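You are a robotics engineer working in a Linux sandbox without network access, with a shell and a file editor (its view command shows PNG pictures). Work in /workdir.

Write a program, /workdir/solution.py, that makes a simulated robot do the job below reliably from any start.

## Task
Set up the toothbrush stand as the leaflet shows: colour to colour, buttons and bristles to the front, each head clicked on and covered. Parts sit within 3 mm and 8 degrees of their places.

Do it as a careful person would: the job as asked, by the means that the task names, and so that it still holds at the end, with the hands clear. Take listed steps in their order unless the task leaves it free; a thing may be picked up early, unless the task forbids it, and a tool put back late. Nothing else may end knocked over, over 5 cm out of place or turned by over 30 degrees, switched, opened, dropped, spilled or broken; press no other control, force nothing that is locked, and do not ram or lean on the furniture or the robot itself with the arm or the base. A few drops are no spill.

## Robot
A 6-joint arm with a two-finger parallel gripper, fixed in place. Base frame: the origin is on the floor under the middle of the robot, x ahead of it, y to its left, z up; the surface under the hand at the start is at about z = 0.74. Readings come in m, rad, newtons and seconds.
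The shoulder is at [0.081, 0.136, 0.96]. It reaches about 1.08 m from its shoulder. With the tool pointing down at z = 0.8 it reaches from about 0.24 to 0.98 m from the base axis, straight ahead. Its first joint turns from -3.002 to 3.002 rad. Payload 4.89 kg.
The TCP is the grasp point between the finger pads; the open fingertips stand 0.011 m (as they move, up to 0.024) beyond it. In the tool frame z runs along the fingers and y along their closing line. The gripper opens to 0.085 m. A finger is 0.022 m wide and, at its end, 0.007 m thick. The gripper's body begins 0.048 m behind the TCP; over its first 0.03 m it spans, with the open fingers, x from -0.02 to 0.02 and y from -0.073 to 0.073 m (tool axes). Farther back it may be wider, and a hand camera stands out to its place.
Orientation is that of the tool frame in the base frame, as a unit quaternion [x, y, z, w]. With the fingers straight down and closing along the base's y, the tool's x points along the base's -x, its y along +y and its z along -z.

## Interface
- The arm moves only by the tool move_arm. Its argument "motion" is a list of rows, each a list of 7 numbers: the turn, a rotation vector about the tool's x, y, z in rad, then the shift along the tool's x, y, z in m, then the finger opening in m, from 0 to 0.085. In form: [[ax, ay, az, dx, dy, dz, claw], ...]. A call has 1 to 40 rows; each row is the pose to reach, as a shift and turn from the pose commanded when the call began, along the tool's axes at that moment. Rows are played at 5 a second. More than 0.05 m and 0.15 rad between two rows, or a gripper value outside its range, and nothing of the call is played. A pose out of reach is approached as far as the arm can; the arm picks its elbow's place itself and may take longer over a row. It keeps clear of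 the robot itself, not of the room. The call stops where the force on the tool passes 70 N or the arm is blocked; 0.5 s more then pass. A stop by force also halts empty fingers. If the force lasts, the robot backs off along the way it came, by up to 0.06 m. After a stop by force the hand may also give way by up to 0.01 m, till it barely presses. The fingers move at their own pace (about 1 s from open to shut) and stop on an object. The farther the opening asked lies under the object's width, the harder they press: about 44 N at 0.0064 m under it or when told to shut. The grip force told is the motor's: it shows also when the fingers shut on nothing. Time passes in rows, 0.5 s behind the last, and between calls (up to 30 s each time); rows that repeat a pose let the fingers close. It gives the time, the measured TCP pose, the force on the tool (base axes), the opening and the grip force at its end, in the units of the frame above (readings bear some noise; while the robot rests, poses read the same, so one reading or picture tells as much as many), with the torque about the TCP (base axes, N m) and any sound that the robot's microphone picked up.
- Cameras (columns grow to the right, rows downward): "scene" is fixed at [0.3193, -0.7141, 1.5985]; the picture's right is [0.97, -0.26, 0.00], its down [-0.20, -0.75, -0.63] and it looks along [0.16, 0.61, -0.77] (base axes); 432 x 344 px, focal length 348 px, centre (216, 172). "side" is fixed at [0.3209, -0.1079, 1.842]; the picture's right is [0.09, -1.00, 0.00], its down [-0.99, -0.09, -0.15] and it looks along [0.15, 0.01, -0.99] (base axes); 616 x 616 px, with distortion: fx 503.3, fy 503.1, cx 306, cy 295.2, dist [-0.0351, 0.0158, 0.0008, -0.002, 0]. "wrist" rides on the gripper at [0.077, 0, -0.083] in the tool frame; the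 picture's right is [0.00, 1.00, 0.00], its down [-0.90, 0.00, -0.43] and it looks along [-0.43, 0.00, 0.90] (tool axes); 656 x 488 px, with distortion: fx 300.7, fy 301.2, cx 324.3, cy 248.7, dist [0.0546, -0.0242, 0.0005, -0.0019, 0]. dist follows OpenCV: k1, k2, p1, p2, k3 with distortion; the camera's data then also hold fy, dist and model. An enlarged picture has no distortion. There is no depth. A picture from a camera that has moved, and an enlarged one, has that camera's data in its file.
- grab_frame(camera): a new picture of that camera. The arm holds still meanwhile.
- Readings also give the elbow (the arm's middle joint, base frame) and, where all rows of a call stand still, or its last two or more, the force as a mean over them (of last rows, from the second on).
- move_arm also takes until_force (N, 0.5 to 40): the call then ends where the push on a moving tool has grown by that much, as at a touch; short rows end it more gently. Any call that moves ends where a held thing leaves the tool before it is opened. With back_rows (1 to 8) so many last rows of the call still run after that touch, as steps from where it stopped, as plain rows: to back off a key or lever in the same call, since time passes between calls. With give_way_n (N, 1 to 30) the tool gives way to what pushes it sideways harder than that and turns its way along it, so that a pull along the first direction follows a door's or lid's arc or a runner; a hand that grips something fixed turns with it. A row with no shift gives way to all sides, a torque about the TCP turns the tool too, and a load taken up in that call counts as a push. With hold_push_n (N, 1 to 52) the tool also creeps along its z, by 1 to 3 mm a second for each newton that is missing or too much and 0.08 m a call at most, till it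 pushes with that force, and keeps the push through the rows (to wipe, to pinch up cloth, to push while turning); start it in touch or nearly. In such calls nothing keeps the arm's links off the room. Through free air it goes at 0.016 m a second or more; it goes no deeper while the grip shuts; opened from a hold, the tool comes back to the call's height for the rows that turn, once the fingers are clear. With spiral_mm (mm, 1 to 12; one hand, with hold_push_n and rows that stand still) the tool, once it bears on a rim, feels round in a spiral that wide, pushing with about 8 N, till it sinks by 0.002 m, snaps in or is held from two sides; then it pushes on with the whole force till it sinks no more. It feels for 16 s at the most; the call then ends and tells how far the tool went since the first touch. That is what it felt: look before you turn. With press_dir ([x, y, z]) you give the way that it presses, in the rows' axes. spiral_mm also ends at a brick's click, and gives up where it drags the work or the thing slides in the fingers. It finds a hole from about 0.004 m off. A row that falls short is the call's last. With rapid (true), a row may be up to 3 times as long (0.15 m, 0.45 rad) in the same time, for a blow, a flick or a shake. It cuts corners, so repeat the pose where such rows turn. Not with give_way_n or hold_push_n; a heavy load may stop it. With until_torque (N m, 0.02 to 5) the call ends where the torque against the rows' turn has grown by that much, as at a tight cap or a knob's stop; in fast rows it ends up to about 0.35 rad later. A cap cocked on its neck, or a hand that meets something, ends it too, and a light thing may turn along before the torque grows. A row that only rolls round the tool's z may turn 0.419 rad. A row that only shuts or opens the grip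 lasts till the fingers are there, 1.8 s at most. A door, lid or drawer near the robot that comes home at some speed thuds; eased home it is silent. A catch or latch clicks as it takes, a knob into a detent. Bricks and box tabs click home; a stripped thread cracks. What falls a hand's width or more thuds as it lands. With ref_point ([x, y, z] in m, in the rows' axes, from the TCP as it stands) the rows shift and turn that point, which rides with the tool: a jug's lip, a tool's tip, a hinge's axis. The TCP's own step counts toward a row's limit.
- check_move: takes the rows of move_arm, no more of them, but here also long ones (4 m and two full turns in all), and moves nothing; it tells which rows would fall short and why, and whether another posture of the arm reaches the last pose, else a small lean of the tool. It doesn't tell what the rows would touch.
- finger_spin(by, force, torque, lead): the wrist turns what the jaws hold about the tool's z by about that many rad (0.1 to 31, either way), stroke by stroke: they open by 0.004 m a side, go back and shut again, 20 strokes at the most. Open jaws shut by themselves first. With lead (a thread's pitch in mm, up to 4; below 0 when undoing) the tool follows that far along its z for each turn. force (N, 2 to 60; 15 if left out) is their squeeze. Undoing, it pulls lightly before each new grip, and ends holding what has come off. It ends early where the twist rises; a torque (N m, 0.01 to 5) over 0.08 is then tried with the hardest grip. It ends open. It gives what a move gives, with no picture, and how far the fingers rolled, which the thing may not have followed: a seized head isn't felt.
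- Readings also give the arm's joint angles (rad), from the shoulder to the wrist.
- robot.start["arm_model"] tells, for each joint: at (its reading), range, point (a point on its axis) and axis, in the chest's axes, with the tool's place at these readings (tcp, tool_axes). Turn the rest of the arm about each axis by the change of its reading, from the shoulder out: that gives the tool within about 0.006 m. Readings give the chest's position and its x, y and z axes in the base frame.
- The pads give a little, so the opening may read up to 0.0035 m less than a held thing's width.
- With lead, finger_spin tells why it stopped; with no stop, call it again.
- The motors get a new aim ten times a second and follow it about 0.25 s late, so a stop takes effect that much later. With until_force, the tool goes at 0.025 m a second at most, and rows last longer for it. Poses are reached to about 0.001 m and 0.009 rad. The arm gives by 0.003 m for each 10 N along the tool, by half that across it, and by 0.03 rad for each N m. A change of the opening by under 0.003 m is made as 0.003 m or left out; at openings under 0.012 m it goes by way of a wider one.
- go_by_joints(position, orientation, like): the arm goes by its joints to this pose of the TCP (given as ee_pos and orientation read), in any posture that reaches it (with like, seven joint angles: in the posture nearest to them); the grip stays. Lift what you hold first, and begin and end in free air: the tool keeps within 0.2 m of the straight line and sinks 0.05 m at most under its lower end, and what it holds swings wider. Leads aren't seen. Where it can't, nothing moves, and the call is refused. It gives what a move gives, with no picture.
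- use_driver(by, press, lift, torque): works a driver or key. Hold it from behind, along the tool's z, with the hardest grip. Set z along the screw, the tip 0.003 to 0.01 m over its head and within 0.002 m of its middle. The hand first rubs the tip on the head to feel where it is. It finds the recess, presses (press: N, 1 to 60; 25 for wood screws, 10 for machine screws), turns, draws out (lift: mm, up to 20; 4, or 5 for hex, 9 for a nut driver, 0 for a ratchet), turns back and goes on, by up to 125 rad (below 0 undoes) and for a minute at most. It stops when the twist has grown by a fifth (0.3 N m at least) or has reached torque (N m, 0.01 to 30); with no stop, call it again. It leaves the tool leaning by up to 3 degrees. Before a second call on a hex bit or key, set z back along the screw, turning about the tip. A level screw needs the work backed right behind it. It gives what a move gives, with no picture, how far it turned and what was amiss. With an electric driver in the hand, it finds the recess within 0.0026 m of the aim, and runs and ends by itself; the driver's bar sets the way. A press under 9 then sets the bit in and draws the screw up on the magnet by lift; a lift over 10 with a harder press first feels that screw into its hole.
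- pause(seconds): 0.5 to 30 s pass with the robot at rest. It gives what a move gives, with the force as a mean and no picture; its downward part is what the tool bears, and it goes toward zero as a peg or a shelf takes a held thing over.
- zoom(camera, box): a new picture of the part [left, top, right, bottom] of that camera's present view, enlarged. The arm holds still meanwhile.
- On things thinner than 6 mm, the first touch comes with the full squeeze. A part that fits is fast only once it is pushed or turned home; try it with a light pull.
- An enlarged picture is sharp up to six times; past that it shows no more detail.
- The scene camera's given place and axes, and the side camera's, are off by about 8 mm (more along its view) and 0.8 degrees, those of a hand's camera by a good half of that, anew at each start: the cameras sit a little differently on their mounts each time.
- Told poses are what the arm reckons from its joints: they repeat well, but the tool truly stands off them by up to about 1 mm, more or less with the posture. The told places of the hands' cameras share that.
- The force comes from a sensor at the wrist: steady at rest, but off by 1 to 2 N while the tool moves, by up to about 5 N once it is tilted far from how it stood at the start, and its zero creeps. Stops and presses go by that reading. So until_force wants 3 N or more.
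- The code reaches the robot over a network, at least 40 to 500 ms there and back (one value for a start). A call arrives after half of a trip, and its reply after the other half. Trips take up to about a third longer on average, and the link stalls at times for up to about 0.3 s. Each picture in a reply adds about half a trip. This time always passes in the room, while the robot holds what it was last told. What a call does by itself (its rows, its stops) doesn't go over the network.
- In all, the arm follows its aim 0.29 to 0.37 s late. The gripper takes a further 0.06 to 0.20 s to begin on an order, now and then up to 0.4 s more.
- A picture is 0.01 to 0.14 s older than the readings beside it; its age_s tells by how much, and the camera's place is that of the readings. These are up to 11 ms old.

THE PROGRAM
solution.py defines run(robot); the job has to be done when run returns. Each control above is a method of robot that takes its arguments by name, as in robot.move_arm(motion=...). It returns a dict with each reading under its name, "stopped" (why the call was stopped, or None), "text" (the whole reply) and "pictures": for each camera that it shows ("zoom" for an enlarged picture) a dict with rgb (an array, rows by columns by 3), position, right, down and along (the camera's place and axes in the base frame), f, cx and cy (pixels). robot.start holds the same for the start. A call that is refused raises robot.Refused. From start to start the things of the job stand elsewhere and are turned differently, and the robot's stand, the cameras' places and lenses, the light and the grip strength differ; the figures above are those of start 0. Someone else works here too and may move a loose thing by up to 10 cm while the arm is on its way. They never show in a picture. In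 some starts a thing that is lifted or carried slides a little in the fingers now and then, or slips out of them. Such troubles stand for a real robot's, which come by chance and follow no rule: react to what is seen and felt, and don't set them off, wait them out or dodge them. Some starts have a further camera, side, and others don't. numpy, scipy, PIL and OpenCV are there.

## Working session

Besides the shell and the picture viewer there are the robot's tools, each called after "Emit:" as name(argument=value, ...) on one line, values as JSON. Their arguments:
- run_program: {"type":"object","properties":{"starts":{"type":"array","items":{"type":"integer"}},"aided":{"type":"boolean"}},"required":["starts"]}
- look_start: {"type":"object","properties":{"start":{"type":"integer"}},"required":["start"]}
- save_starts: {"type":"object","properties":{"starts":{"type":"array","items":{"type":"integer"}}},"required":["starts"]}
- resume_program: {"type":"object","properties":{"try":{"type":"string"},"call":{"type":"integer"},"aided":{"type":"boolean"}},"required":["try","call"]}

Start 0 reads:
clock: 0.0
ee_pos: [0.5593, 0.0586, 1.0536]
orientation: [0.0, 1.0, 0.0, 0.0]
force: [0.0, 0.0, 0.0]
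ft_torque: [0.0, 0.0, 0.0]
grip_width: 0.0851
gripper_force: 0.0
joint angles: [-0.154, 0.007, 0.0, 1.794, 1.801, 1.571, -0.154]
elbow: [0.0639, 0.0068, 1.385]
chest position: [-0.0, -0.0, 0.96]
chest axes: [[1.0, 0.0004, 0.0], [-0.0004, 1.0, 0.0], [0.0, 0.0, 1.0]]
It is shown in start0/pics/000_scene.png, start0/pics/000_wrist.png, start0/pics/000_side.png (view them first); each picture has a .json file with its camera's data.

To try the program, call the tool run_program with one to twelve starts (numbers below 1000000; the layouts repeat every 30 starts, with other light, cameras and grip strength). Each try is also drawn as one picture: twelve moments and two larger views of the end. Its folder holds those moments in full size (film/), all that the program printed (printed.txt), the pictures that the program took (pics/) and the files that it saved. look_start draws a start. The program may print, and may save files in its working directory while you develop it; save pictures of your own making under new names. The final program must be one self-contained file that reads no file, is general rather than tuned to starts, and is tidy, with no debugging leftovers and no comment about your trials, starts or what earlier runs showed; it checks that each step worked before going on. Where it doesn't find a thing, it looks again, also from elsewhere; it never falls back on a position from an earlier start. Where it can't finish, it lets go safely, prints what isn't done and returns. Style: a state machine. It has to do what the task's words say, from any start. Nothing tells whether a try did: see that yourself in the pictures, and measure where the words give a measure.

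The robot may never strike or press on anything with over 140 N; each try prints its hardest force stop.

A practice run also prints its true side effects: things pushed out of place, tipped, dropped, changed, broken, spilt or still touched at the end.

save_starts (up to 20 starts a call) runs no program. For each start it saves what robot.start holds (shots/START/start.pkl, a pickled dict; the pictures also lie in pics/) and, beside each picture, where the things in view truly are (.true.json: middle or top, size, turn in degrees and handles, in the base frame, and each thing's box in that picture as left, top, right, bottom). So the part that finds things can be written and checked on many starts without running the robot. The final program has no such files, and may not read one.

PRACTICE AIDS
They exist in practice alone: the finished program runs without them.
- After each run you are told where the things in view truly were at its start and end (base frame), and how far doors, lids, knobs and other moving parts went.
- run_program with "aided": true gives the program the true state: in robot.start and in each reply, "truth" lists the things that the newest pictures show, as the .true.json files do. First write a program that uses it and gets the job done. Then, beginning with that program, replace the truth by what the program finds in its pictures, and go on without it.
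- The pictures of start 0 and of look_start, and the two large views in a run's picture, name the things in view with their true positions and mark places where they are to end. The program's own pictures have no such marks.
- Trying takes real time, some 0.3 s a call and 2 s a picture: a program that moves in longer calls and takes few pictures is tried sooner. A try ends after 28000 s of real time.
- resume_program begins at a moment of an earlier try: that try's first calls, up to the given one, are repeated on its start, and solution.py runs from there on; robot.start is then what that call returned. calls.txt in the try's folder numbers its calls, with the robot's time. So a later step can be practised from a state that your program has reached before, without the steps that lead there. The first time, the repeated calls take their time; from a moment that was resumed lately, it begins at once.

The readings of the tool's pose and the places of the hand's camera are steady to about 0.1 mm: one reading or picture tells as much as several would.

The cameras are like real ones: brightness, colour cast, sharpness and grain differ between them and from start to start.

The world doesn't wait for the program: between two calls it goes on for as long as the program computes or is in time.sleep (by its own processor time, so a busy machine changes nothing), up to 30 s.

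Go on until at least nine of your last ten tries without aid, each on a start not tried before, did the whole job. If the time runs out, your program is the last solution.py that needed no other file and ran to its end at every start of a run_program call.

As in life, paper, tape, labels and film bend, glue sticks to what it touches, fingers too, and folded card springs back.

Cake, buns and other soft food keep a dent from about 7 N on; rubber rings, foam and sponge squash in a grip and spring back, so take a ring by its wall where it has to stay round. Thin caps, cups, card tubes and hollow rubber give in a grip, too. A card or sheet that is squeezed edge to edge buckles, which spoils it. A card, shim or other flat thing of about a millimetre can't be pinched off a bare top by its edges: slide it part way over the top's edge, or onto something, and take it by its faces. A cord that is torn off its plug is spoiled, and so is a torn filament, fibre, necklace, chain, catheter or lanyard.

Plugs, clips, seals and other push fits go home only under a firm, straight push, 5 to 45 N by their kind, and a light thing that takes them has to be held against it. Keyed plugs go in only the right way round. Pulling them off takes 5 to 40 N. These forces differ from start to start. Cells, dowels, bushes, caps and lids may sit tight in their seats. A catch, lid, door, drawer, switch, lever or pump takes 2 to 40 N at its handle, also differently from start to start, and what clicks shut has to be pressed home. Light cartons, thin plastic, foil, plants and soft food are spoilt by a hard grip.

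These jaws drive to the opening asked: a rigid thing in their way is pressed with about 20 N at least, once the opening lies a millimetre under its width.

```bash
cd /workdir; ls -laR . | head -50; cat start0/pics/*.json; nproc; python3 -V
```

```text
.:
total 16
drwxr-xr-x  4 agent agent 4096 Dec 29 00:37 .
drwxr-xr-x 22 root  root  4096 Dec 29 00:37 ..
drwxr-xr-x  2 agent agent 4096 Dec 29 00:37 pics
drwxr-xr-x  3 agent agent 4096 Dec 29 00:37 start0

./pics:
total 8
drwxr-xr-x 2 agent agent 4096 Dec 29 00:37 .
drwxr-xr-x 4 agent agent 4096 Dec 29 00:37 ..

./start0:
total 12
drwxr-xr-x 3 agent agent 4096 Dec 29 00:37 .
drwxr-xr-x 4 agent agent 4096 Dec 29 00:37 ..
drwxr-xr-x 2 agent agent 4096 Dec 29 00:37 pics

./start0/pics:
total 1184
drwxr-xr-x 2 agent agent   4096 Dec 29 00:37 .
drwxr-xr-x 3 agent agent   4096 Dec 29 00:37 ..
-rw-r--r-- 1 agent agent    198 Jan  1  1970 000_scene.json
-rw-r--r-- 1 agent agent 261421 Jan  1  1970 000_scene.png
-rw-r--r-- 1 agent agent    276 Jan  1  1970 000_side.json
-rw-r--r-- 1 agent agent 503526 Jan  1  1970 000_side.png
-rw-r--r-- 1 agent agent    276 Jan  1  1970 000_wrist.json
-rw-r--r-- 1 agent agent 422240 Jan  1  1970 000_wrist.png
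{"position": [0.3193, -0.7141, 1.5985], "right": [0.9659, -0.2589, 0.0], "down": [-0.2002, -0.747, -0.6339], "along": [0.1641, 0.6123, -0.7734], "f": 348.3, "cx": 216.0, "cy": 172.0, "age_s": 0.124}{"position": [0.3209, -0.1079, 1.842], "right": [0.0875, -0.9962, 0.0], "down": [-0.9854, -0.0865, -0.1465], "along": [0.1459, 0.0128, -0.9892], "f": 503.3, "cx": 306.0, "cy": 295.2, "fy": 503.1, "dist": [-0.0351, 0.0158, 0.0008, -0.002, 0], "model": "radial", "age_s": 0.117}{"position": [0.4828, 0.0576, 1.1362], "right": [0.0006, 1.0, -0.0006], "down": [0.9024, -0.0003, 0.4307], "along": [0.4307, -0.0008, -0.9024], "f": 300.7, "cx": 324.3, "cy": 248.7, "fy": 301.2, "dist": [0.0546, -0.0242, 0.0005, -0.0019, 0], "model": "radial", "age_s": 0.044}2
Python 3.13.15
```

View /workdir/start0/pics/000_scene.png

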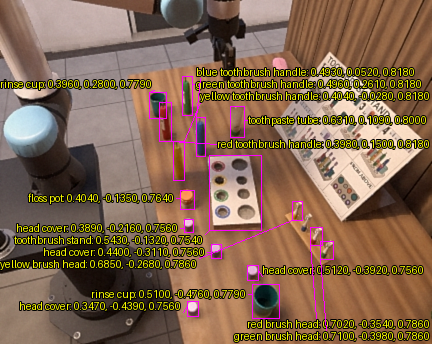

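View /workdir/start0/pics/000_wrist.png

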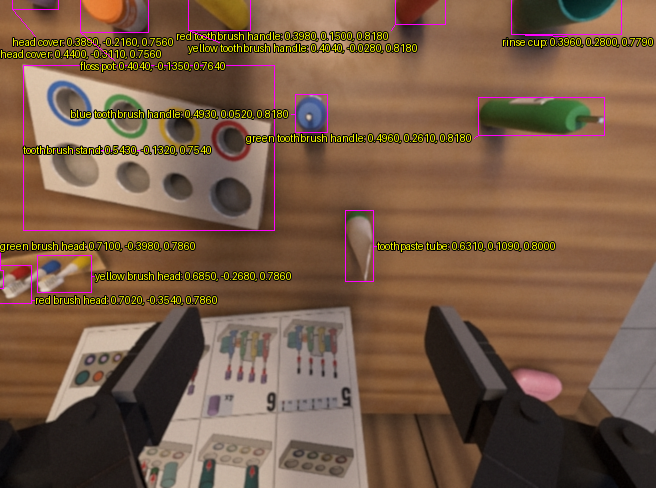

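View /workdir/start0/pics/000_side.png

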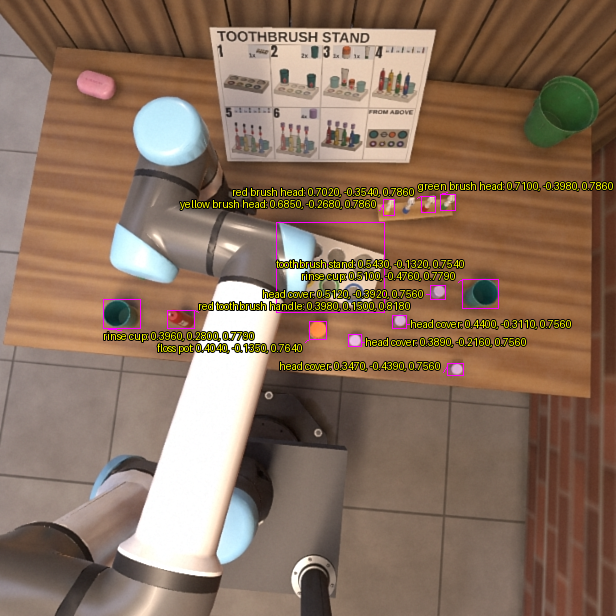

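Emit:
save_starts(starts=[0,1,2,3,4,5,6,7,8,9,10,11,12,13,14,15,16,17,18,19])

```text
shots/0: start.pkl, pics/000_scene.true.json, pics/000_wrist.true.json, pics/000_side.true.json
shots/1: start.pkl, pics/000_scene.true.json, pics/000_wrist.true.json, pics/000_side.true.json
shots/2: start.pkl, pics/000_scene.true.json, pics/000_wrist.true.json, pics/000_side.true.json
shots/3: start.pkl, pics/000_scene.true.json, pics/000_wrist.true.json, pics/000_side.true.json
shots/4: start.pkl, pics/000_scene.true.json, pics/000_wrist.true.json, pics/000_side.true.json
shots/5: start.pkl, pics/000_scene.true.json, pics/000_wrist.true.json, pics/000_side.true.json
shots/6: start.pkl, pics/000_scene.true.json, pics/000_wrist.true.json, pics/000_side.true.json
shots/7: start.pkl, pics/000_scene.true.json, pics/000_wrist.true.json, pics/000_side.true.json
shots/8: start.pkl, pics/000_scene.true.json, pics/000_wrist.true.json, pics/000_side.true.json
shots/9: start.pkl, pics/000_scene.true.json, pics/000_wrist.true.json, pics/000_side.true.json
shots/10: start.pkl, pics/000_scene.true.json, pics/000_wrist.true.json, pics/000_side.true.json
shots/11: start.pkl, pics/000_scene.true.json, pics/000_wrist.true.json, pics/000_side.true.json
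shots/12: start.pkl, pics/000_scene.true.json, pics/000_wrist.true.json, pics/000_side.true.json
shots/13: start.pkl, pics/000_scene.true.json, pics/000_wrist.true.json, pics/000_side.true.json
shots/14: start.pkl, pics/000_scene.true.json, pics/000_wrist.true.json, pics/000_side.true.json
shots/15: start.pkl, pics/000_scene.true.json, pics/000_wrist.true.json, pics/000_side.true.json
shots/16: start.pkl, pics/000_scene.true.json, pics/000_wrist.true.json, pics/000_side.true.json
shots/17: start.pkl, pics/000_scene.true.json, pics/000_wrist.true.json, pics/000_side.true.json
shots/18: start.pkl, pics/000_scene.true.json, pics/000_wrist.true.json, pics/000_side.true.json
shots/19: start.pkl, pics/000_scene.true.json, pics/000_wrist.true.json, pics/000_side.true.json
```

```bash
cd /workdir; ls -R shots | head -40; cat shots/0/pics/000_scene.true.json; python3 -c "
import pickle
d=pickle.load(open('shots/0/start.pkl','rb'))
for k,v in d.items():
    if k!='pictures': print(k,v)
"; pip list 2>/dev/null
```

```text
shots:
0
1
10
11
12
13
14
15
16
17
18
19
2
3
4
5
6
7
8
9

shots/0:
pics
start.pkl

shots/0/pics:
000_scene.json
000_scene.png
000_scene.true.json
000_side.json
000_side.png
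000_side.true.json
000_wrist.json
000_wrist.png
000_wrist.true.json

shots/1:
pics
start.pkl
{"time_s": 0.0, "things": [{"name": "toothbrush stand", "centre": [0.543, -0.132, 0.754], "size": [0.25, 0.13, 0.028], "yaw": -102.0, "tilt": 0, "foot_top_z": [0.74, 0.768], "box": [209, 155, 261, 230]}, {"name": "red toothbrush handle", "centre": [0.398, 0.15, 0.818], "size": [0.028, 0.028, 0.157], "yaw": -45.0, "tilt": 0, "foot_top_z": [0.74, 0.897], "box": [159, 102, 171, 141]}, {"name": "head cover", "centre": [0.389, -0.216, 0.756], "size": [0.025, 0.025, 0.033], "yaw": -54.0, "tilt": 0, "foot_top_z": [0.74, 0.773], "box": [184, 219, 193, 232]}, {"name": "yellow toothbrush handle", "centre": [0.404, -0.028, 0.818], "size": [0.028, 0.028, 0.157], "yaw": -137.0, "tilt": 0, "foot_top_z": [0.74, 0.897], "box": [173, 141, 184, 180]}, {"name": "head cover", "centre": [0.512, -0.392, 0.756], "size": [0.025, 0.025, 0.033], "yaw": -89.0, "tilt": 0, "foot_top_z": [0.74, 0.773], "box": [247, 265, 258, 280]}, {"name": "green toothbrush handle", "centre": [0.496, 0.261, 0.818], "size": [0.028, 0.028, 0.157], "yaw": -67.0, "tilt": 0, "foot_top_z": [0.74, 0.897], "box": [182, 76, 192, 115]}, {"name": "head cover", "centre": [0.44, -0.311, 0.756], "size": [0.025, 0.025, 0.033], "yaw": -91.0, "tilt": 0, "foot_top_z": [0.74, 0.773], "box": [211, 244, 221, 258]}, {"name": "blue toothbrush handle", "centre": [0.493, 0.052, 0.818], "size": [0.028, 0.028, 0.157], "yaw": -107.0, "tilt": 0, "foot_top_z": [0.74, 0.897], "box": [196, 117, 205, 156]}, {"name": "head cover", "centre": [0.347, -0.439, 0.756], "size": [0.025, 0.025, 0.033], "yaw": -84.0, "tilt": 0, "foot_top_z": [0.74, 0.773], "box": [187, 301, 198, 316]}, {"name": "rinse cup", "centre": [0.396, 0.28, 0.779], "size": [0.056, 0.055, 0.078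], "yaw": -42.0, "tilt": 0, "foot_top_z": [0.74, 0.818], "box": [149, 92, 166, 118]}, {"name": "toothpaste tube", "centre": [0.631, 0.109, 0.8], "size": [0.046, 0.032, 0.12], "yaw": -4.0, "tilt": 0, "foot_top_z": [0.74, 0.86], "box": [230, 106, 244, 137]}, {"name": "floss pot", "centre": [0.404, -0.135, 0.764], "size": [0.036, 0.036, 0.048], "yaw": -158.0, "tilt": 0, "foot_top_z": [0.74, 0.788], "box": [180, 190, 194, 209]}, {"name": "rinse cup", "centre": [0.51, -0.476, 0.779], "size": [0.056, 0.055, 0.078], "yaw": 94.0, "tilt": 0, "foot_top_z": [0.74, 0.818], "box": [252, 284, 279, 318]}, {"name": "red brush head", "centre": [0.702, -0.354, 0.786], "size": [0.014, 0.014, 0.072], "yaw": -79.0, "tilt": 0, "foot_top_z": [0.75, 0.822], "box": [310, 227, 322, 245]}, {"name": "yellow brush head", "centre": [0.685, -0.268, 0.786], "size": [0.014, 0.014, 0.072], "yaw": -79.0, "tilt": 0, "foot_top_z": [0.75, 0.822], "box": [292, 201, 302, 220]}, {"name": "green brush head", "centre": [0.71, -0.398, 0.786], "size": [0.014, 0.014, 0.072], "yaw": -79.0, "tilt": 0, "foot_top_z": [0.75, 0.822], "box": [320, 241, 333, 259]}]}stopped None
text clock: 0.0
ee_pos: [0.5593, 0.0586, 1.0536]
orientation: [0.0, 1.0, 0.0, 0.0]
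force: [0.0, 0.0, 0.0]
ft_torque: [0.0, 0.0, 0.0]
grip_width: 0.0851
gripper_force: 0.0
joint angles: [-0.154, 0.007, 0.0, 1.794, 1.801, 1.571, -0.154]
elbow: [0.0639, 0.0068, 1.385]
chest position: [-0.0, -0.0, 0.96]
chest axes: [[1.0, 0.0004, 0.0], [-0.0004, 1.0, 0.0], [0.0, 0.0, 1.0]]
clock 0.0
ee_pos [0.5593, 0.0586, 1.0536]
orientation [0.0, 1.0, 0.0, 0.0]
force [0.0, 0.0, 0.0]
ft_torque [0.0, 0.0, 0.0]
grip_width 0.0851
gripper_force 0.0
joint angles [-0.154, 0.007, 0.0, 1.794, 1.801, 1.571, -0.154]
elbow [0.0639, 0.0068, 1.385]
chest position [-0.0, -0.0, 0.96]
chest axes [[1.0, 0.0004, 0.0], [-0.0004, 1.0, 0.0], [0.0, 0.0, 1.0]]
arm_model {'at': [-0.15359, 0.00646, 0.0, 1.79437, 1.80083, 1.5708, -0.15341], 'range': [[-2.96706, 2.96706], [-1.65806, 1.95477], [0.0, 0.0], [0.03491, 2.86234], [-1.15192, 4.76475], [-2.96706, 2.96706], [-3.05433, 3.05433]], 'point': [[0.06, 0.0, 0.0], [0.0811, 0.1364, 0.0], [0.0811, 0.1364, 0.0], [0.0638, 0.0065, 0.425], [0.441, -0.0519, 0.3356], [0.4604, 0.0736, 0.3356], [0.5592, 0.0583, 0.2356]], 'axis': [[0.0, 0.0, 1.0], [0.153, 0.9882, 0.0], [0.0, 0.0, 0.0], [0.153, 0.9882, 0.0], [-0.153, -0.9882, 0.0], [-0.9882, 0.153, 0.0001], [-0.0001, -0.0001, -1.0]], 'slides': [False, False, False, False, False, False, False], 'tcp': [0.5592, 0.0583, 0.0936], 'tool_axes': [[-1.0, 0.0002, 0.0001], [0.0002, 1.0, -0.0001], [-0.0001, -0.0001, -1.0]]}
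```

```bash
cd /workdir; cat > mont.py <<'E'
import sys,cv2,numpy as np
def mont(files,out,cols,scale=1.0):
    ims=[cv2.imread(f) if isinstance(f,str) else f for f in files]
    ims=[cv2.resize(i,None,fx=scale,fy=scale,interpolation=cv2.INTER_AREA if scale<1 else cv2.INTER_CUBIC) for i in ims]
    h=max(i.shape[0] for i in ims);w=max(i.shape[1] for i in ims)
    rows=(len(ims)+cols-1)//cols
    M=np.zeros((rows*h,cols*w,3),np.uint8)
    for k,i in enumerate(ims):
        M[k//cols*h:k//cols*h+i.shape[0],k%cols*w:k%cols*w+i.shape[1]]=i
    cv2.imwrite(out,M)
if __name__=='__main__':
    mont(sys.argv[4:],sys.argv[1],int(sys.argv[2]),float(sys.argv[3]))
E
python3 mont.py /tmp/m.png 4 1 $(for i in 0 1 2 3 4 5 6 7 8 9 10 11; do echo shots/$i/pics/000_scene.png; done)
python3 - <<'E'
import json,glob,pickle
for s in range(20):
    T={}
    for f in glob.glob(f'shots/{s}/pics/*.true.json'):
        for t in json.load(open(f))['things']:
            T[(t['name'],tuple(t['centre']))]=t
    d=pickle.load(open(f'shots/{s}/start.pkl','rb'))
    print('==',s,d['ee_pos'],d['orientation'],[ (k,v['rgb'].shape, round(v['f'])) for k,v in d['pictures'].items()])
    if s<4:
      for k in sorted(T): t=T[k];print('  ',t['name'],t['centre'],t['size'],t['yaw'],t['foot_top_z'],{k:v for k,v in t.items() if k not in ('name','centre','size','yaw','foot_top_z','box','tilt')})
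E
```

```text
== 0 [0.5593, 0.0586, 1.0536] [0.0, 1.0, 0.0, 0.0] [('scene', (344, 432, 3), 348), ('wrist', (488, 656, 3), 301), ('side', (616, 616, 3), 503)]
   blue toothbrush handle [0.493, 0.052, 0.818] [0.028, 0.028, 0.157] -107.0 [0.74, 0.897] {}
   floss pot [0.404, -0.135, 0.764] [0.036, 0.036, 0.048] -158.0 [0.74, 0.788] {}
   green brush head [0.71, -0.398, 0.786] [0.014, 0.014, 0.072] -79.0 [0.75, 0.822] {}
   green toothbrush handle [0.496, 0.261, 0.818] [0.028, 0.028, 0.157] -67.0 [0.74, 0.897] {}
   head cover [0.347, -0.439, 0.756] [0.025, 0.025, 0.033] -84.0 [0.74, 0.773] {}
   head cover [0.389, -0.216, 0.756] [0.025, 0.025, 0.033] -54.0 [0.74, 0.773] {}
   head cover [0.44, -0.311, 0.756] [0.025, 0.025, 0.033] -91.0 [0.74, 0.773] {}
   head cover [0.512, -0.392, 0.756] [0.025, 0.025, 0.033] -89.0 [0.74, 0.773] {}
   red brush head [0.702, -0.354, 0.786] [0.014, 0.014, 0.072] -79.0 [0.75, 0.822] {}
   red toothbrush handle [0.398, 0.15, 0.818] [0.028, 0.028, 0.157] -45.0 [0.74, 0.897] {}
   rinse cup [0.396, 0.28, 0.779] [0.056, 0.055, 0.078] -42.0 [0.74, 0.818] {}
   rinse cup [0.51, -0.476, 0.779] [0.056, 0.055, 0.078] 94.0 [0.74, 0.818] {}
   toothbrush stand [0.543, -0.132, 0.754] [0.25, 0.13, 0.028] -102.0 [0.74, 0.768] {}
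   toothpaste tube [0.631, 0.109, 0.8] [0.046, 0.032, 0.12] -4.0 [0.74, 0.86] {}
   yellow brush head [0.685, -0.268, 0.786] [0.014, 0.014, 0.072] -79.0 [0.75, 0.822] {}
   yellow toothbrush handle [0.404, -0.028, 0.818] [0.028, 0.028, 0.157] -137.0 [0.74, 0.897] {}
== 1 [0.332, -0.2847, 1.0458] [-0.001, 1.0, -0.001, 0.0] [('scene', (344, 432, 3), 426), ('wrist', (488, 656, 3), 301), ('side', (616, 616, 3), 693)]
   blue toothbrush handle [0.647, 0.101, 0.818] [0.028, 0.028, 0.157] -107.0 [0.74, 0.897] {}
   floss pot [0.622, -0.428, 0.764] [0.036, 0.036, 0.048] -78.0 [0.74, 0.788] {}
   green brush head [0.771, -0.509, 0.786] [0.014, 0.014, 0.072] -58.0 [0.75, 0.822] {}
   green toothbrush handle [0.591, 0.193, 0.818] [0.028, 0.028, 0.157] -81.0 [0.74, 0.897] {}
   head cover [0.504, -0.488, 0.756] [0.025, 0.025, 0.033] -52.0 [0.74, 0.773] {}
   head cover [0.526, -0.282, 0.756] [0.025, 0.025, 0.033] -62.0 [0.74, 0.773] {}
   head cover [0.593, -0.358, 0.756] [0.025, 0.025, 0.033] 117.0 [0.74, 0.773] {}
   head cover [0.629, -0.507, 0.756] [0.025, 0.025, 0.033] -59.0 [0.74, 0.773] {}
   red brush head [0.747, -0.472, 0.786] [0.014, 0.014, 0.072] -58.0 [0.75, 0.822] {}
   red toothbrush handle [0.696, 0.137, 0.818] [0.028, 0.028, 0.157] -88.0 [0.74, 0.897] {}
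   rinse cup [0.546, -0.144, 0.779] [0.056, 0.055, 0.078] -43.0 [0.74, 0.818] {}
   rinse cup [0.698, 0.229, 0.779] [0.056, 0.055, 0.078] -129.0 [0.74, 0.818] {}
   toothbrush stand [0.677, -0.154, 0.754] [0.25, 0.13, 0.028] -89.0 [0.74, 0.768] {}
   toothpaste tube [0.807, 0.01, 0.8] [0.046, 0.032, 0.12] -92.0 [0.74, 0.86] {}
   yellow brush head [0.7, -0.398, 0.786] [0.014, 0.014, 0.072] -58.0 [0.75, 0.822] {}
   yellow toothbrush handle [0.526, -0.026, 0.818] [0.028, 0.028, 0.157] -73.0 [0.74, 0.897] {}
== 2 [0.515, 0.222, 0.9975] [0.0, 1.0, 0.0, 0.0] [('scene', (344, 432, 3), 330), ('wrist', (488, 656, 3), 301), ('side', (616, 616, 3), 506)]
   blue toothbrush handle [0.439, 0.17, 0.818] [0.028, 0.028, 0.157] -106.0 [0.74, 0.897] {}
   floss pot [0.749, -0.226, 0.764] [0.036, 0.036, 0.048] -25.0 [0.74, 0.788] {}
   green brush head [0.635, -0.329, 0.786] [0.014, 0.014, 0.072] -79.0 [0.75, 0.822] {}
   green toothbrush handle [0.638, 0.311, 0.818] [0.028, 0.028, 0.157] -29.0 [0.74, 0.897] {}
   head cover [0.405, -0.223, 0.756] [0.025, 0.025, 0.033] -26.0 [0.74, 0.773] {}
   head cover [0.46, -0.236, 0.756] [0.025, 0.025, 0.033] -87.0 [0.74, 0.773] {}
   head cover [0.469, -0.325, 0.756] [0.025, 0.025, 0.033] 92.0 [0.74, 0.773] {}
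   head cover [0.478, -0.414, 0.756] [0.025, 0.025, 0.033] -60.0 [0.74, 0.773] {}
   red brush head [0.626, -0.285, 0.786] [0.014, 0.014, 0.072] -79.0 [0.75, 0.822] {}
   red toothbrush handle [0.582, 0.206, 0.818] [0.028, 0.028, 0.157] -88.0 [0.74, 0.897] {}
   rinse cup [0.638, -0.42, 0.779] [0.056, 0.055, 0.078] 168.0 [0.74, 0.818] {}
   rinse cup [0.817, 0.196, 0.779] [0.056, 0.055, 0.078] -145.0 [0.74, 0.818] {}
   toothbrush stand [0.601, -0.036, 0.754] [0.25, 0.13, 0.028] 147.0 [0.74, 0.768] {}
   toothpaste tube [0.56, 0.28, 0.8] [0.046, 0.032, 0.12] 26.0 [0.74, 0.86] {}
   yellow brush head [0.609, -0.199, 0.786] [0.014, 0.014, 0.072] -79.0 [0.75, 0.822] {}
   yellow toothbrush handle [0.667, 0.131, 0.818] [0.028, 0.028, 0.157] -127.0 [0.74, 0.897] {}
== 3 [0.5636, 0.2161, 1.0633] [0.0, 1.0, 0.0, 0.0] [('scene', (344, 432, 3), 424), ('wrist', (488, 656, 3), 301), ('side', (616, 616, 3), 722)]
   blue toothbrush handle [0.424, 0.116, 0.818] [0.028, 0.028, 0.157] -78.0 [0.74, 0.897] {}
   floss pot [0.387, -0.39, 0.764] [0.036, 0.036, 0.048] 133.0 [0.74, 0.788] {}
   green brush head [0.622, -0.474, 0.786] [0.014, 0.014, 0.072] -96.0 [0.75, 0.822] {}
   green toothbrush handle [0.586, 0.095, 0.818] [0.028, 0.028, 0.157] -29.0 [0.74, 0.897] {}
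   head cover [0.403, -0.269, 0.756] [0.025, 0.025, 0.033] 174.0 [0.74, 0.773] {}
   head cover [0.475, -0.356, 0.756] [0.025, 0.025, 0.033] -142.0 [0.74, 0.773] {}
   head cover [0.53, -0.374, 0.756] [0.025, 0.025, 0.033] -74.0 [0.74, 0.773] {}
   head cover [0.566, -0.435, 0.756] [0.025, 0.025, 0.033] -102.0 [0.74, 0.773] {}
   red brush head [0.626, -0.43, 0.786] [0.014, 0.014, 0.072] -96.0 [0.75, 0.822] {}
   red toothbrush handle [0.433, 0.028, 0.818] [0.028, 0.028, 0.157] -80.0 [0.74, 0.897] {}
   rinse cup [0.533, -0.514, 0.779] [0.056, 0.055, 0.078] 51.0 [0.74, 0.818] {}
   rinse cup [0.762, 0.262, 0.779] [0.056, 0.055, 0.078] -115.0 [0.74, 0.818] {}
   toothbrush stand [0.587, -0.121, 0.754] [0.25, 0.13, 0.028] -85.0 [0.74, 0.768] {}
   toothpaste tube [0.476, 0.212, 0.8] [0.046, 0.032, 0.12] -108.0 [0.74, 0.86] {}
   yellow brush head [0.636, -0.343, 0.786] [0.014, 0.014, 0.072] -96.0 [0.75, 0.822] {}
   yellow toothbrush handle [0.635, 0.128, 0.818] [0.028, 0.028, 0.157] -88.0 [0.74, 0.897] {}
== 4 [0.233, -0.4531, 1.0721] [0.0, 1.0, 0.0, 0.0] [('scene', (344, 432, 3), 473), ('wrist', (488, 656, 3), 301), ('side', (616, 616, 3), 563)]
== 5 [0.6003, -0.0538, 1.0074] [0.0, 1.0, 0.0, 0.0] [('scene', (344, 432, 3), 353), ('wrist', (488, 656, 3), 301), ('side', (616, 616, 3), 760)]
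== 6 [0.6038, -0.1744, 1.0188] [-0.001, 1.0, 0.0, 0.0] [('scene', (344, 432, 3), 388), ('wrist', (488, 656, 3), 301), ('side', (616, 616, 3), 776)]
== 7 [0.2693, -0.337, 1.0004] [0.0, 1.0, 0.0, 0.0] [('scene', (344, 432, 3), 473), ('wrist', (488, 656, 3), 301), ('side', (616, 616, 3), 587)]
== 8 [0.4063, 0.2909, 1.0264] [0.0, 1.0, 0.0, -0.001] [('scene', (344, 432, 3), 473), ('wrist', (488, 656, 3), 301), ('side', (616, 616, 3), 818)]
== 9 [0.5358, -0.2593, 1.0466] [0.0, 1.0, 0.0, 0.0] [('scene', (344, 432, 3), 459), ('wrist', (488, 656, 3), 301), ('side', (616, 616, 3), 658)]
== 10 [0.5475, 0.1195, 1.0414] [0.001, 1.0, 0.001, 0.0] [('scene', (344, 432, 3), 375), ('wrist', (488, 656, 3), 301), ('side', (616, 616, 3), 541)]
== 11 [0.5579, -0.0541, 1.0683] [0.0, 1.0, 0.0, 0.0] [('scene', (344, 432, 3), 379), ('wrist', (488, 656, 3), 301), ('side', (616, 616, 3), 560)]
== 12 [0.4352, -0.2524, 0.9895] [0.0, 1.0, 0.0, 0.001] [('scene', (344, 432, 3), 426), ('wrist', (488, 656, 3), 301), ('side', (616, 616, 3), 497)]
== 13 [0.4176, 0.1879, 1.0445] [0.0, 1.0, 0.0, 0.0] [('scene', (344, 432, 3), 356), ('wrist', (488, 656, 3), 301), ('side', (616, 616, 3), 818)]
== 14 [0.5166, 0.2267, 1.0296] [0.0, 1.0, 0.0, 0.0] [('scene', (344, 432, 3), 407), ('wrist', (488, 656, 3), 301), ('side', (616, 616, 3), 643)]
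== 15 [0.4439, -0.1202, 1.0879] [0.0, 1.0, 0.0, 0.0] [('scene', (344, 432, 3), 370), ('wrist', (488, 656, 3), 301), ('side', (616, 616, 3), 575)]
== 16 [0.4469, -0.2181, 1.0694] [0.0, 1.0, -0.001, 0.0] [('scene', (344, 432, 3), 473), ('wrist', (488, 656, 3), 301), ('side', (616, 616, 3), 705)]
== 17 [0.4886, -0.3329, 1.0787] [0.0, 1.0, 0.0, 0.0] [('scene', (344, 432, 3), 326), ('wrist', (488, 656, 3), 301), ('side', (616, 616, 3), 594)]
== 18 [0.5059, -0.2179, 0.9938] [0.0, 1.0, 0.0, 0.0] [('scene', (344, 432, 3), 311), ('wrist', (488, 656, 3), 301), ('side', (616, 616, 3), 593)]
== 19 [0.5156, -0.2202, 0.9864] [0.0, 1.0, -0.001, 0.0] [('scene', (344, 432, 3), 391), ('wrist', (488, 656, 3), 301), ('side', (616, 616, 3), 561)]
```

View /tmp/m.png

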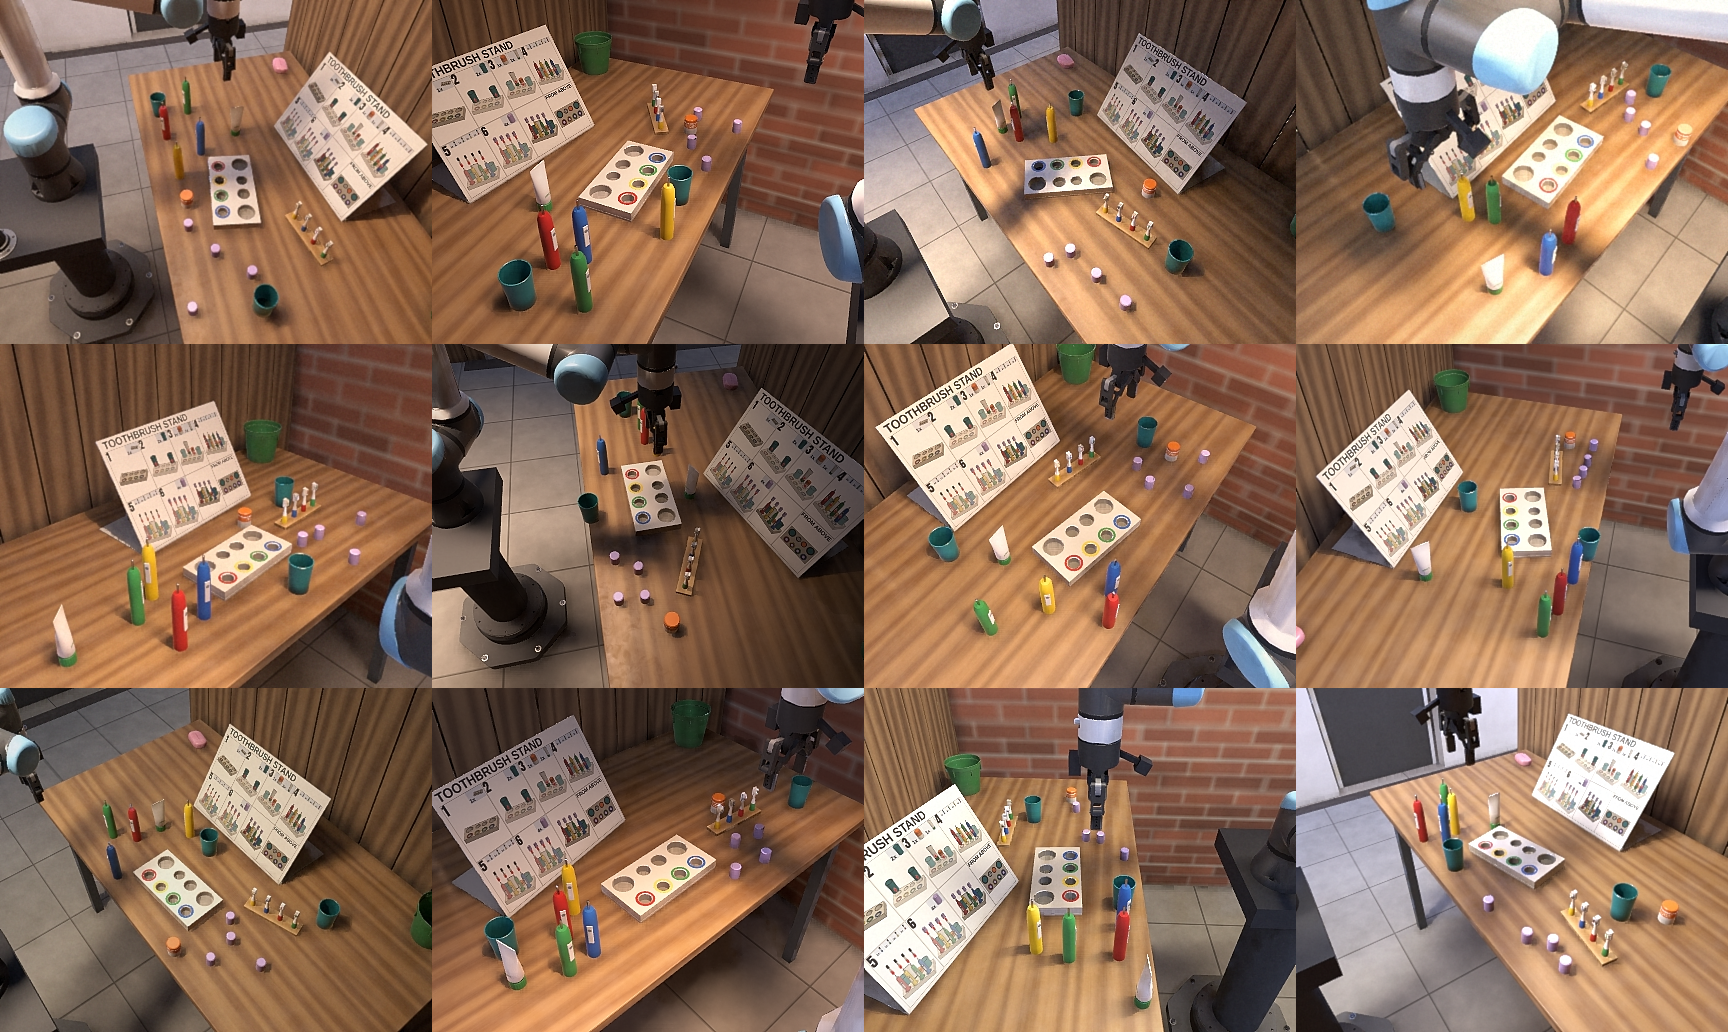

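Emit:
look_start(start=1)

```text
clock: 0.0
ee_pos: [0.332, -0.2847, 1.0458]
orientation: [-0.001, 1.0, -0.001, 0.0]
force: [0.0, 0.0, 0.0]
ft_torque: [0.0, 0.0, 0.0]
grip_width: 0.0853
gripper_force: 0.0
joint angles: [-1.155, -0.269, 0.0, 2.051, 1.782, 1.571, -1.157]
elbow: [0.0211, 0.106, 1.3699]
chest position: [0.0001, -0.0, 0.9601]
chest axes: [[1.0, 0.0004, 0.0], [-0.0004, 1.0, 0.0], [0.0, 0.0, 1.0]]
pictures: runs/002_start1/pics/000_scene.png, runs/002_start1/pics/000_wrist.png, runs/002_start1/pics/000_side.png
```

```bash
cd /workdir; cat > solution.py <<'E'
import numpy as np
def run(robot):
    r=robot.zoom(camera='side',box=[205,20,445,170])
    print({k:v for k,v in r.items() if k not in('pictures',)})
    print({k:v for k,v in r['pictures']['zoom'].items() if k!='rgb'}, r['pictures']['zoom']['rgb'].shape)
    for b in ([210,40,325,105],[320,40,435,105],[215,100,325,165],[315,100,425,165]):
        robot.zoom(camera='side',box=b)
    r=robot.zoom(camera='wrist',box=[20,50,290,240])
    print({k:v for k,v in r['pictures']['zoom'].items() if k!='rgb'}, r['pictures']['zoom']['rgb'].shape)
    r=robot.zoom(camera='wrist',box=[470,70,620,170])
    print({k:v for k,v in r['pictures']['zoom'].items() if k!='rgb'}, r['pictures']['zoom']['rgb'].shape)
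    r=robot.move_arm(motion=[[0,0,0,0,0,-0.01,0.085]])
    print({k:v for k,v in r.items() if k not in('pictures',)}, r['pictures'].keys())
    r=robot.check_move(motion=[[0,0,0,0,0,-0.01,0.085]])
    print({k:v for k,v in r.items() if k not in('pictures',)})
    r=robot.grab_frame(camera='wrist')
    print({k:v for k,v in r.items() if k not in('pictures',)}, r['pictures'].keys())
    print(robot.start.get('truth'))
    print(dir(robot))
E
```

```text
(no output)
```

Emit:
run_program(starts=[0], aided=true)

```text
start 0: the program ran to its end; ended at 2 s after 10 calls; force stops 0; side effects: none; picture: runs/003_start0/film.png
truly, at the start (base frame, m): toothbrush stand middle [0.543, -0.132, 0.754], turned -102.0 degrees; red toothbrush handle middle [0.398, 0.15, 0.818], turned -45.0 degrees; head cover middle [0.389, -0.216, 0.756], turned -54.0 degrees; yellow toothbrush handle middle [0.404, -0.028, 0.818], turned -137.0 degrees; head cover middle [0.512, -0.392, 0.756], turned -89.0 degrees; green toothbrush handle middle [0.496, 0.261, 0.818], turned -67.0 degrees; head cover middle [0.44, -0.311, 0.756], turned -91.0 degrees; blue toothbrush handle middle [0.493, 0.052, 0.818], turned -107.0 degrees; head cover middle [0.347, -0.439, 0.756], turned -84.0 degrees; rinse cup middle [0.396, 0.28, 0.779], turned -42.0 degrees; toothpaste tube middle [0.631, 0.109, 0.8], turned -4.0 degrees; floss pot middle [0.404, -0.135, 0.764], turned -158.0 degrees; rinse cup middle [0.51, -0.476, 0.779], turned 94.0 degrees; red brush head middle [0.702, -0.354, 0.786], turned -79.0 degrees; yellow brush head middle [0.685, -0.268, 0.786], turned -79.0 degrees; green brush head middle [0.71, -0.398, 0.786], turned -79.0 degrees
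truly, at the end (base frame, m): toothbrush stand middle [0.543, -0.132, 0.754], turned -102.0 degrees; red toothbrush handle middle [0.398, 0.15, 0.818], turned -45.0 degrees; head cover middle [0.389, -0.216, 0.756], turned -54.0 degrees; yellow toothbrush handle middle [0.404, -0.028, 0.818], turned -137.0 degrees; head cover middle [0.512, -0.392, 0.756], turned -89.0 degrees; green toothbrush handle middle [0.496, 0.261, 0.818], turned -67.0 degrees; head cover middle [0.44, -0.311, 0.756], turned -91.0 degrees; blue toothbrush handle middle [0.493, 0.052, 0.818], turned -107.0 degrees; head cover middle [0.347, -0.439, 0.756], turned -84.0 degrees; rinse cup middle [0.396, 0.28, 0.779], turned -42.0 degrees; toothpaste tube middle [0.631, 0.109, 0.8], turned -4.0 degrees; floss pot middle [0.404, -0.135, 0.764], turned -158.0 degrees; rinse cup middle [0.51, -0.476, 0.779], turned 94.0 degrees; red brush head middle [0.702, -0.354, 0.786], turned -79.0 degrees; yellow brush head middle [0.685, -0.268, 0.786], turned -79.0 degrees; green brush head middle [0.71, -0.398, 0.786], turned -79.0 degrees
': 'head cover', 'centre': [0.389, -0.216, 0.756], 'size': [0.025, 0.025, 0.033], 'yaw': -54.0, 'tilt': 0, 'foot_top_z': [0.74, 0.773]}, {'name': 'yellow toothbrush handle', 'centre': [0.404, -0.028, 0.818], 'size': [0.028, 0.028, 0.157], 'yaw': -137.0, 'tilt': 0, 'foot_top_z': [0.74, 0.897]}, {'name': 'head cover', 'centre': [0.512, -0.392, 0.756], 'size': [0.025, 0.025, 0.033], 'yaw': -89.0, 'tilt': 0, 'foot_top_z': [0.74, 0.773]}, {'name': 'green toothbrush handle', 'centre': [0.496, 0.261, 0.818], 'size': [0.028, 0.028, 0.157], 'yaw': -67.0, 'tilt': 0, 'foot_top_z': [0.74, 0.897]}, {'name': 'head cover', 'centre': [0.44, -0.311, 0.756], 'size': [0.025, 0.025, 0.033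], 'yaw': -91.0, 'tilt': 0, 'foot_top_z': [0.74, 0.773]}, {'name': 'blue toothbrush handle', 'centre': [0.493, 0.052, 0.818], 'size': [0.028, 0.028, 0.157], 'yaw': -107.0, 'tilt': 0, 'foot_top_z': [0.74, 0.897]}, {'name': 'head cover', 'centre': [0.347, -0.439, 0.756], 'size': [0.025, 0.025, 0.033], 'yaw': -84.0, 'tilt': 0, 'foot_top_z': [0.74, 0.773]}, {'name': 'rinse cup', 'centre': [0.396, 0.28, 0.779], 'size': [0.056, 0.055, 0.078], 'yaw': -42.0, 'tilt': 0, 'foot_top_z': [0.74, 0.818]}, {'name': 'toothpaste tube', 'centre': [0.631, 0.109, 0.8], 'size': [0.046, 0.032, 0.12], 'yaw': -4.0, 'tilt': 0, 'foot_top_z': [0.74, 0.86]}, {'name': 'floss pot', 'centre': [0.404, -0.135, 0.764], 'size': [0.036, 0.036, 0.048], 'yaw': -158.0, 'tilt': 0, 'foot_top_z': [0.74, 0.788]}, {'name': 'rinse cup', 'centre': [0.51, -0.476, 0.779], 'size': [0.056, 0.055, 0.078], 'yaw': 94.0, 'tilt': 0, 'foot_top_z': [0.74, 0.818]}, {'name': 'red brush head', 'centre': [0.702, -0.354, 0.786], 'size': [0.014, 0.014, 0.072], 'yaw': -79.0, 'tilt': 0, 'foot_top_z': [0.75, 0.822]}, {'name': 'yellow brush head', 'centre': [0.685, -0.268, 0.786], 'size': [0.014, 0.014, 0.072], 'yaw': -79.0, 'tilt': 0, 'foot_top_z': [0.75, 0.822]}, {'name': 'green brush head', 'centre': [0.71, -0.398, 0.786], 'size': [0.014, 0.014, 0.072], 'yaw': -79.0, 'tilt': 0, 'foot_top_z': [0.75, 0.822]}]
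['Refused', '__class__', '__delattr__', '__dict__', '__dir__', '__doc__', '__eq__', '__firstlineno__', '__format__', '__ge__', '__getattr__', '__getattribute__', '__getstate__', '__gt__', '__hash__', '__init__', '__init_subclass__', '__le__', '__lt__', '__module__', '__ne__', '__new__', '__reduce__', '__reduce_ex__', '__repr__', '__setattr__', '__sizeof__', '__static_attributes__', '__str__', '__subclasshook__', '__weakref__', '_answer', '_n', 'start']
```

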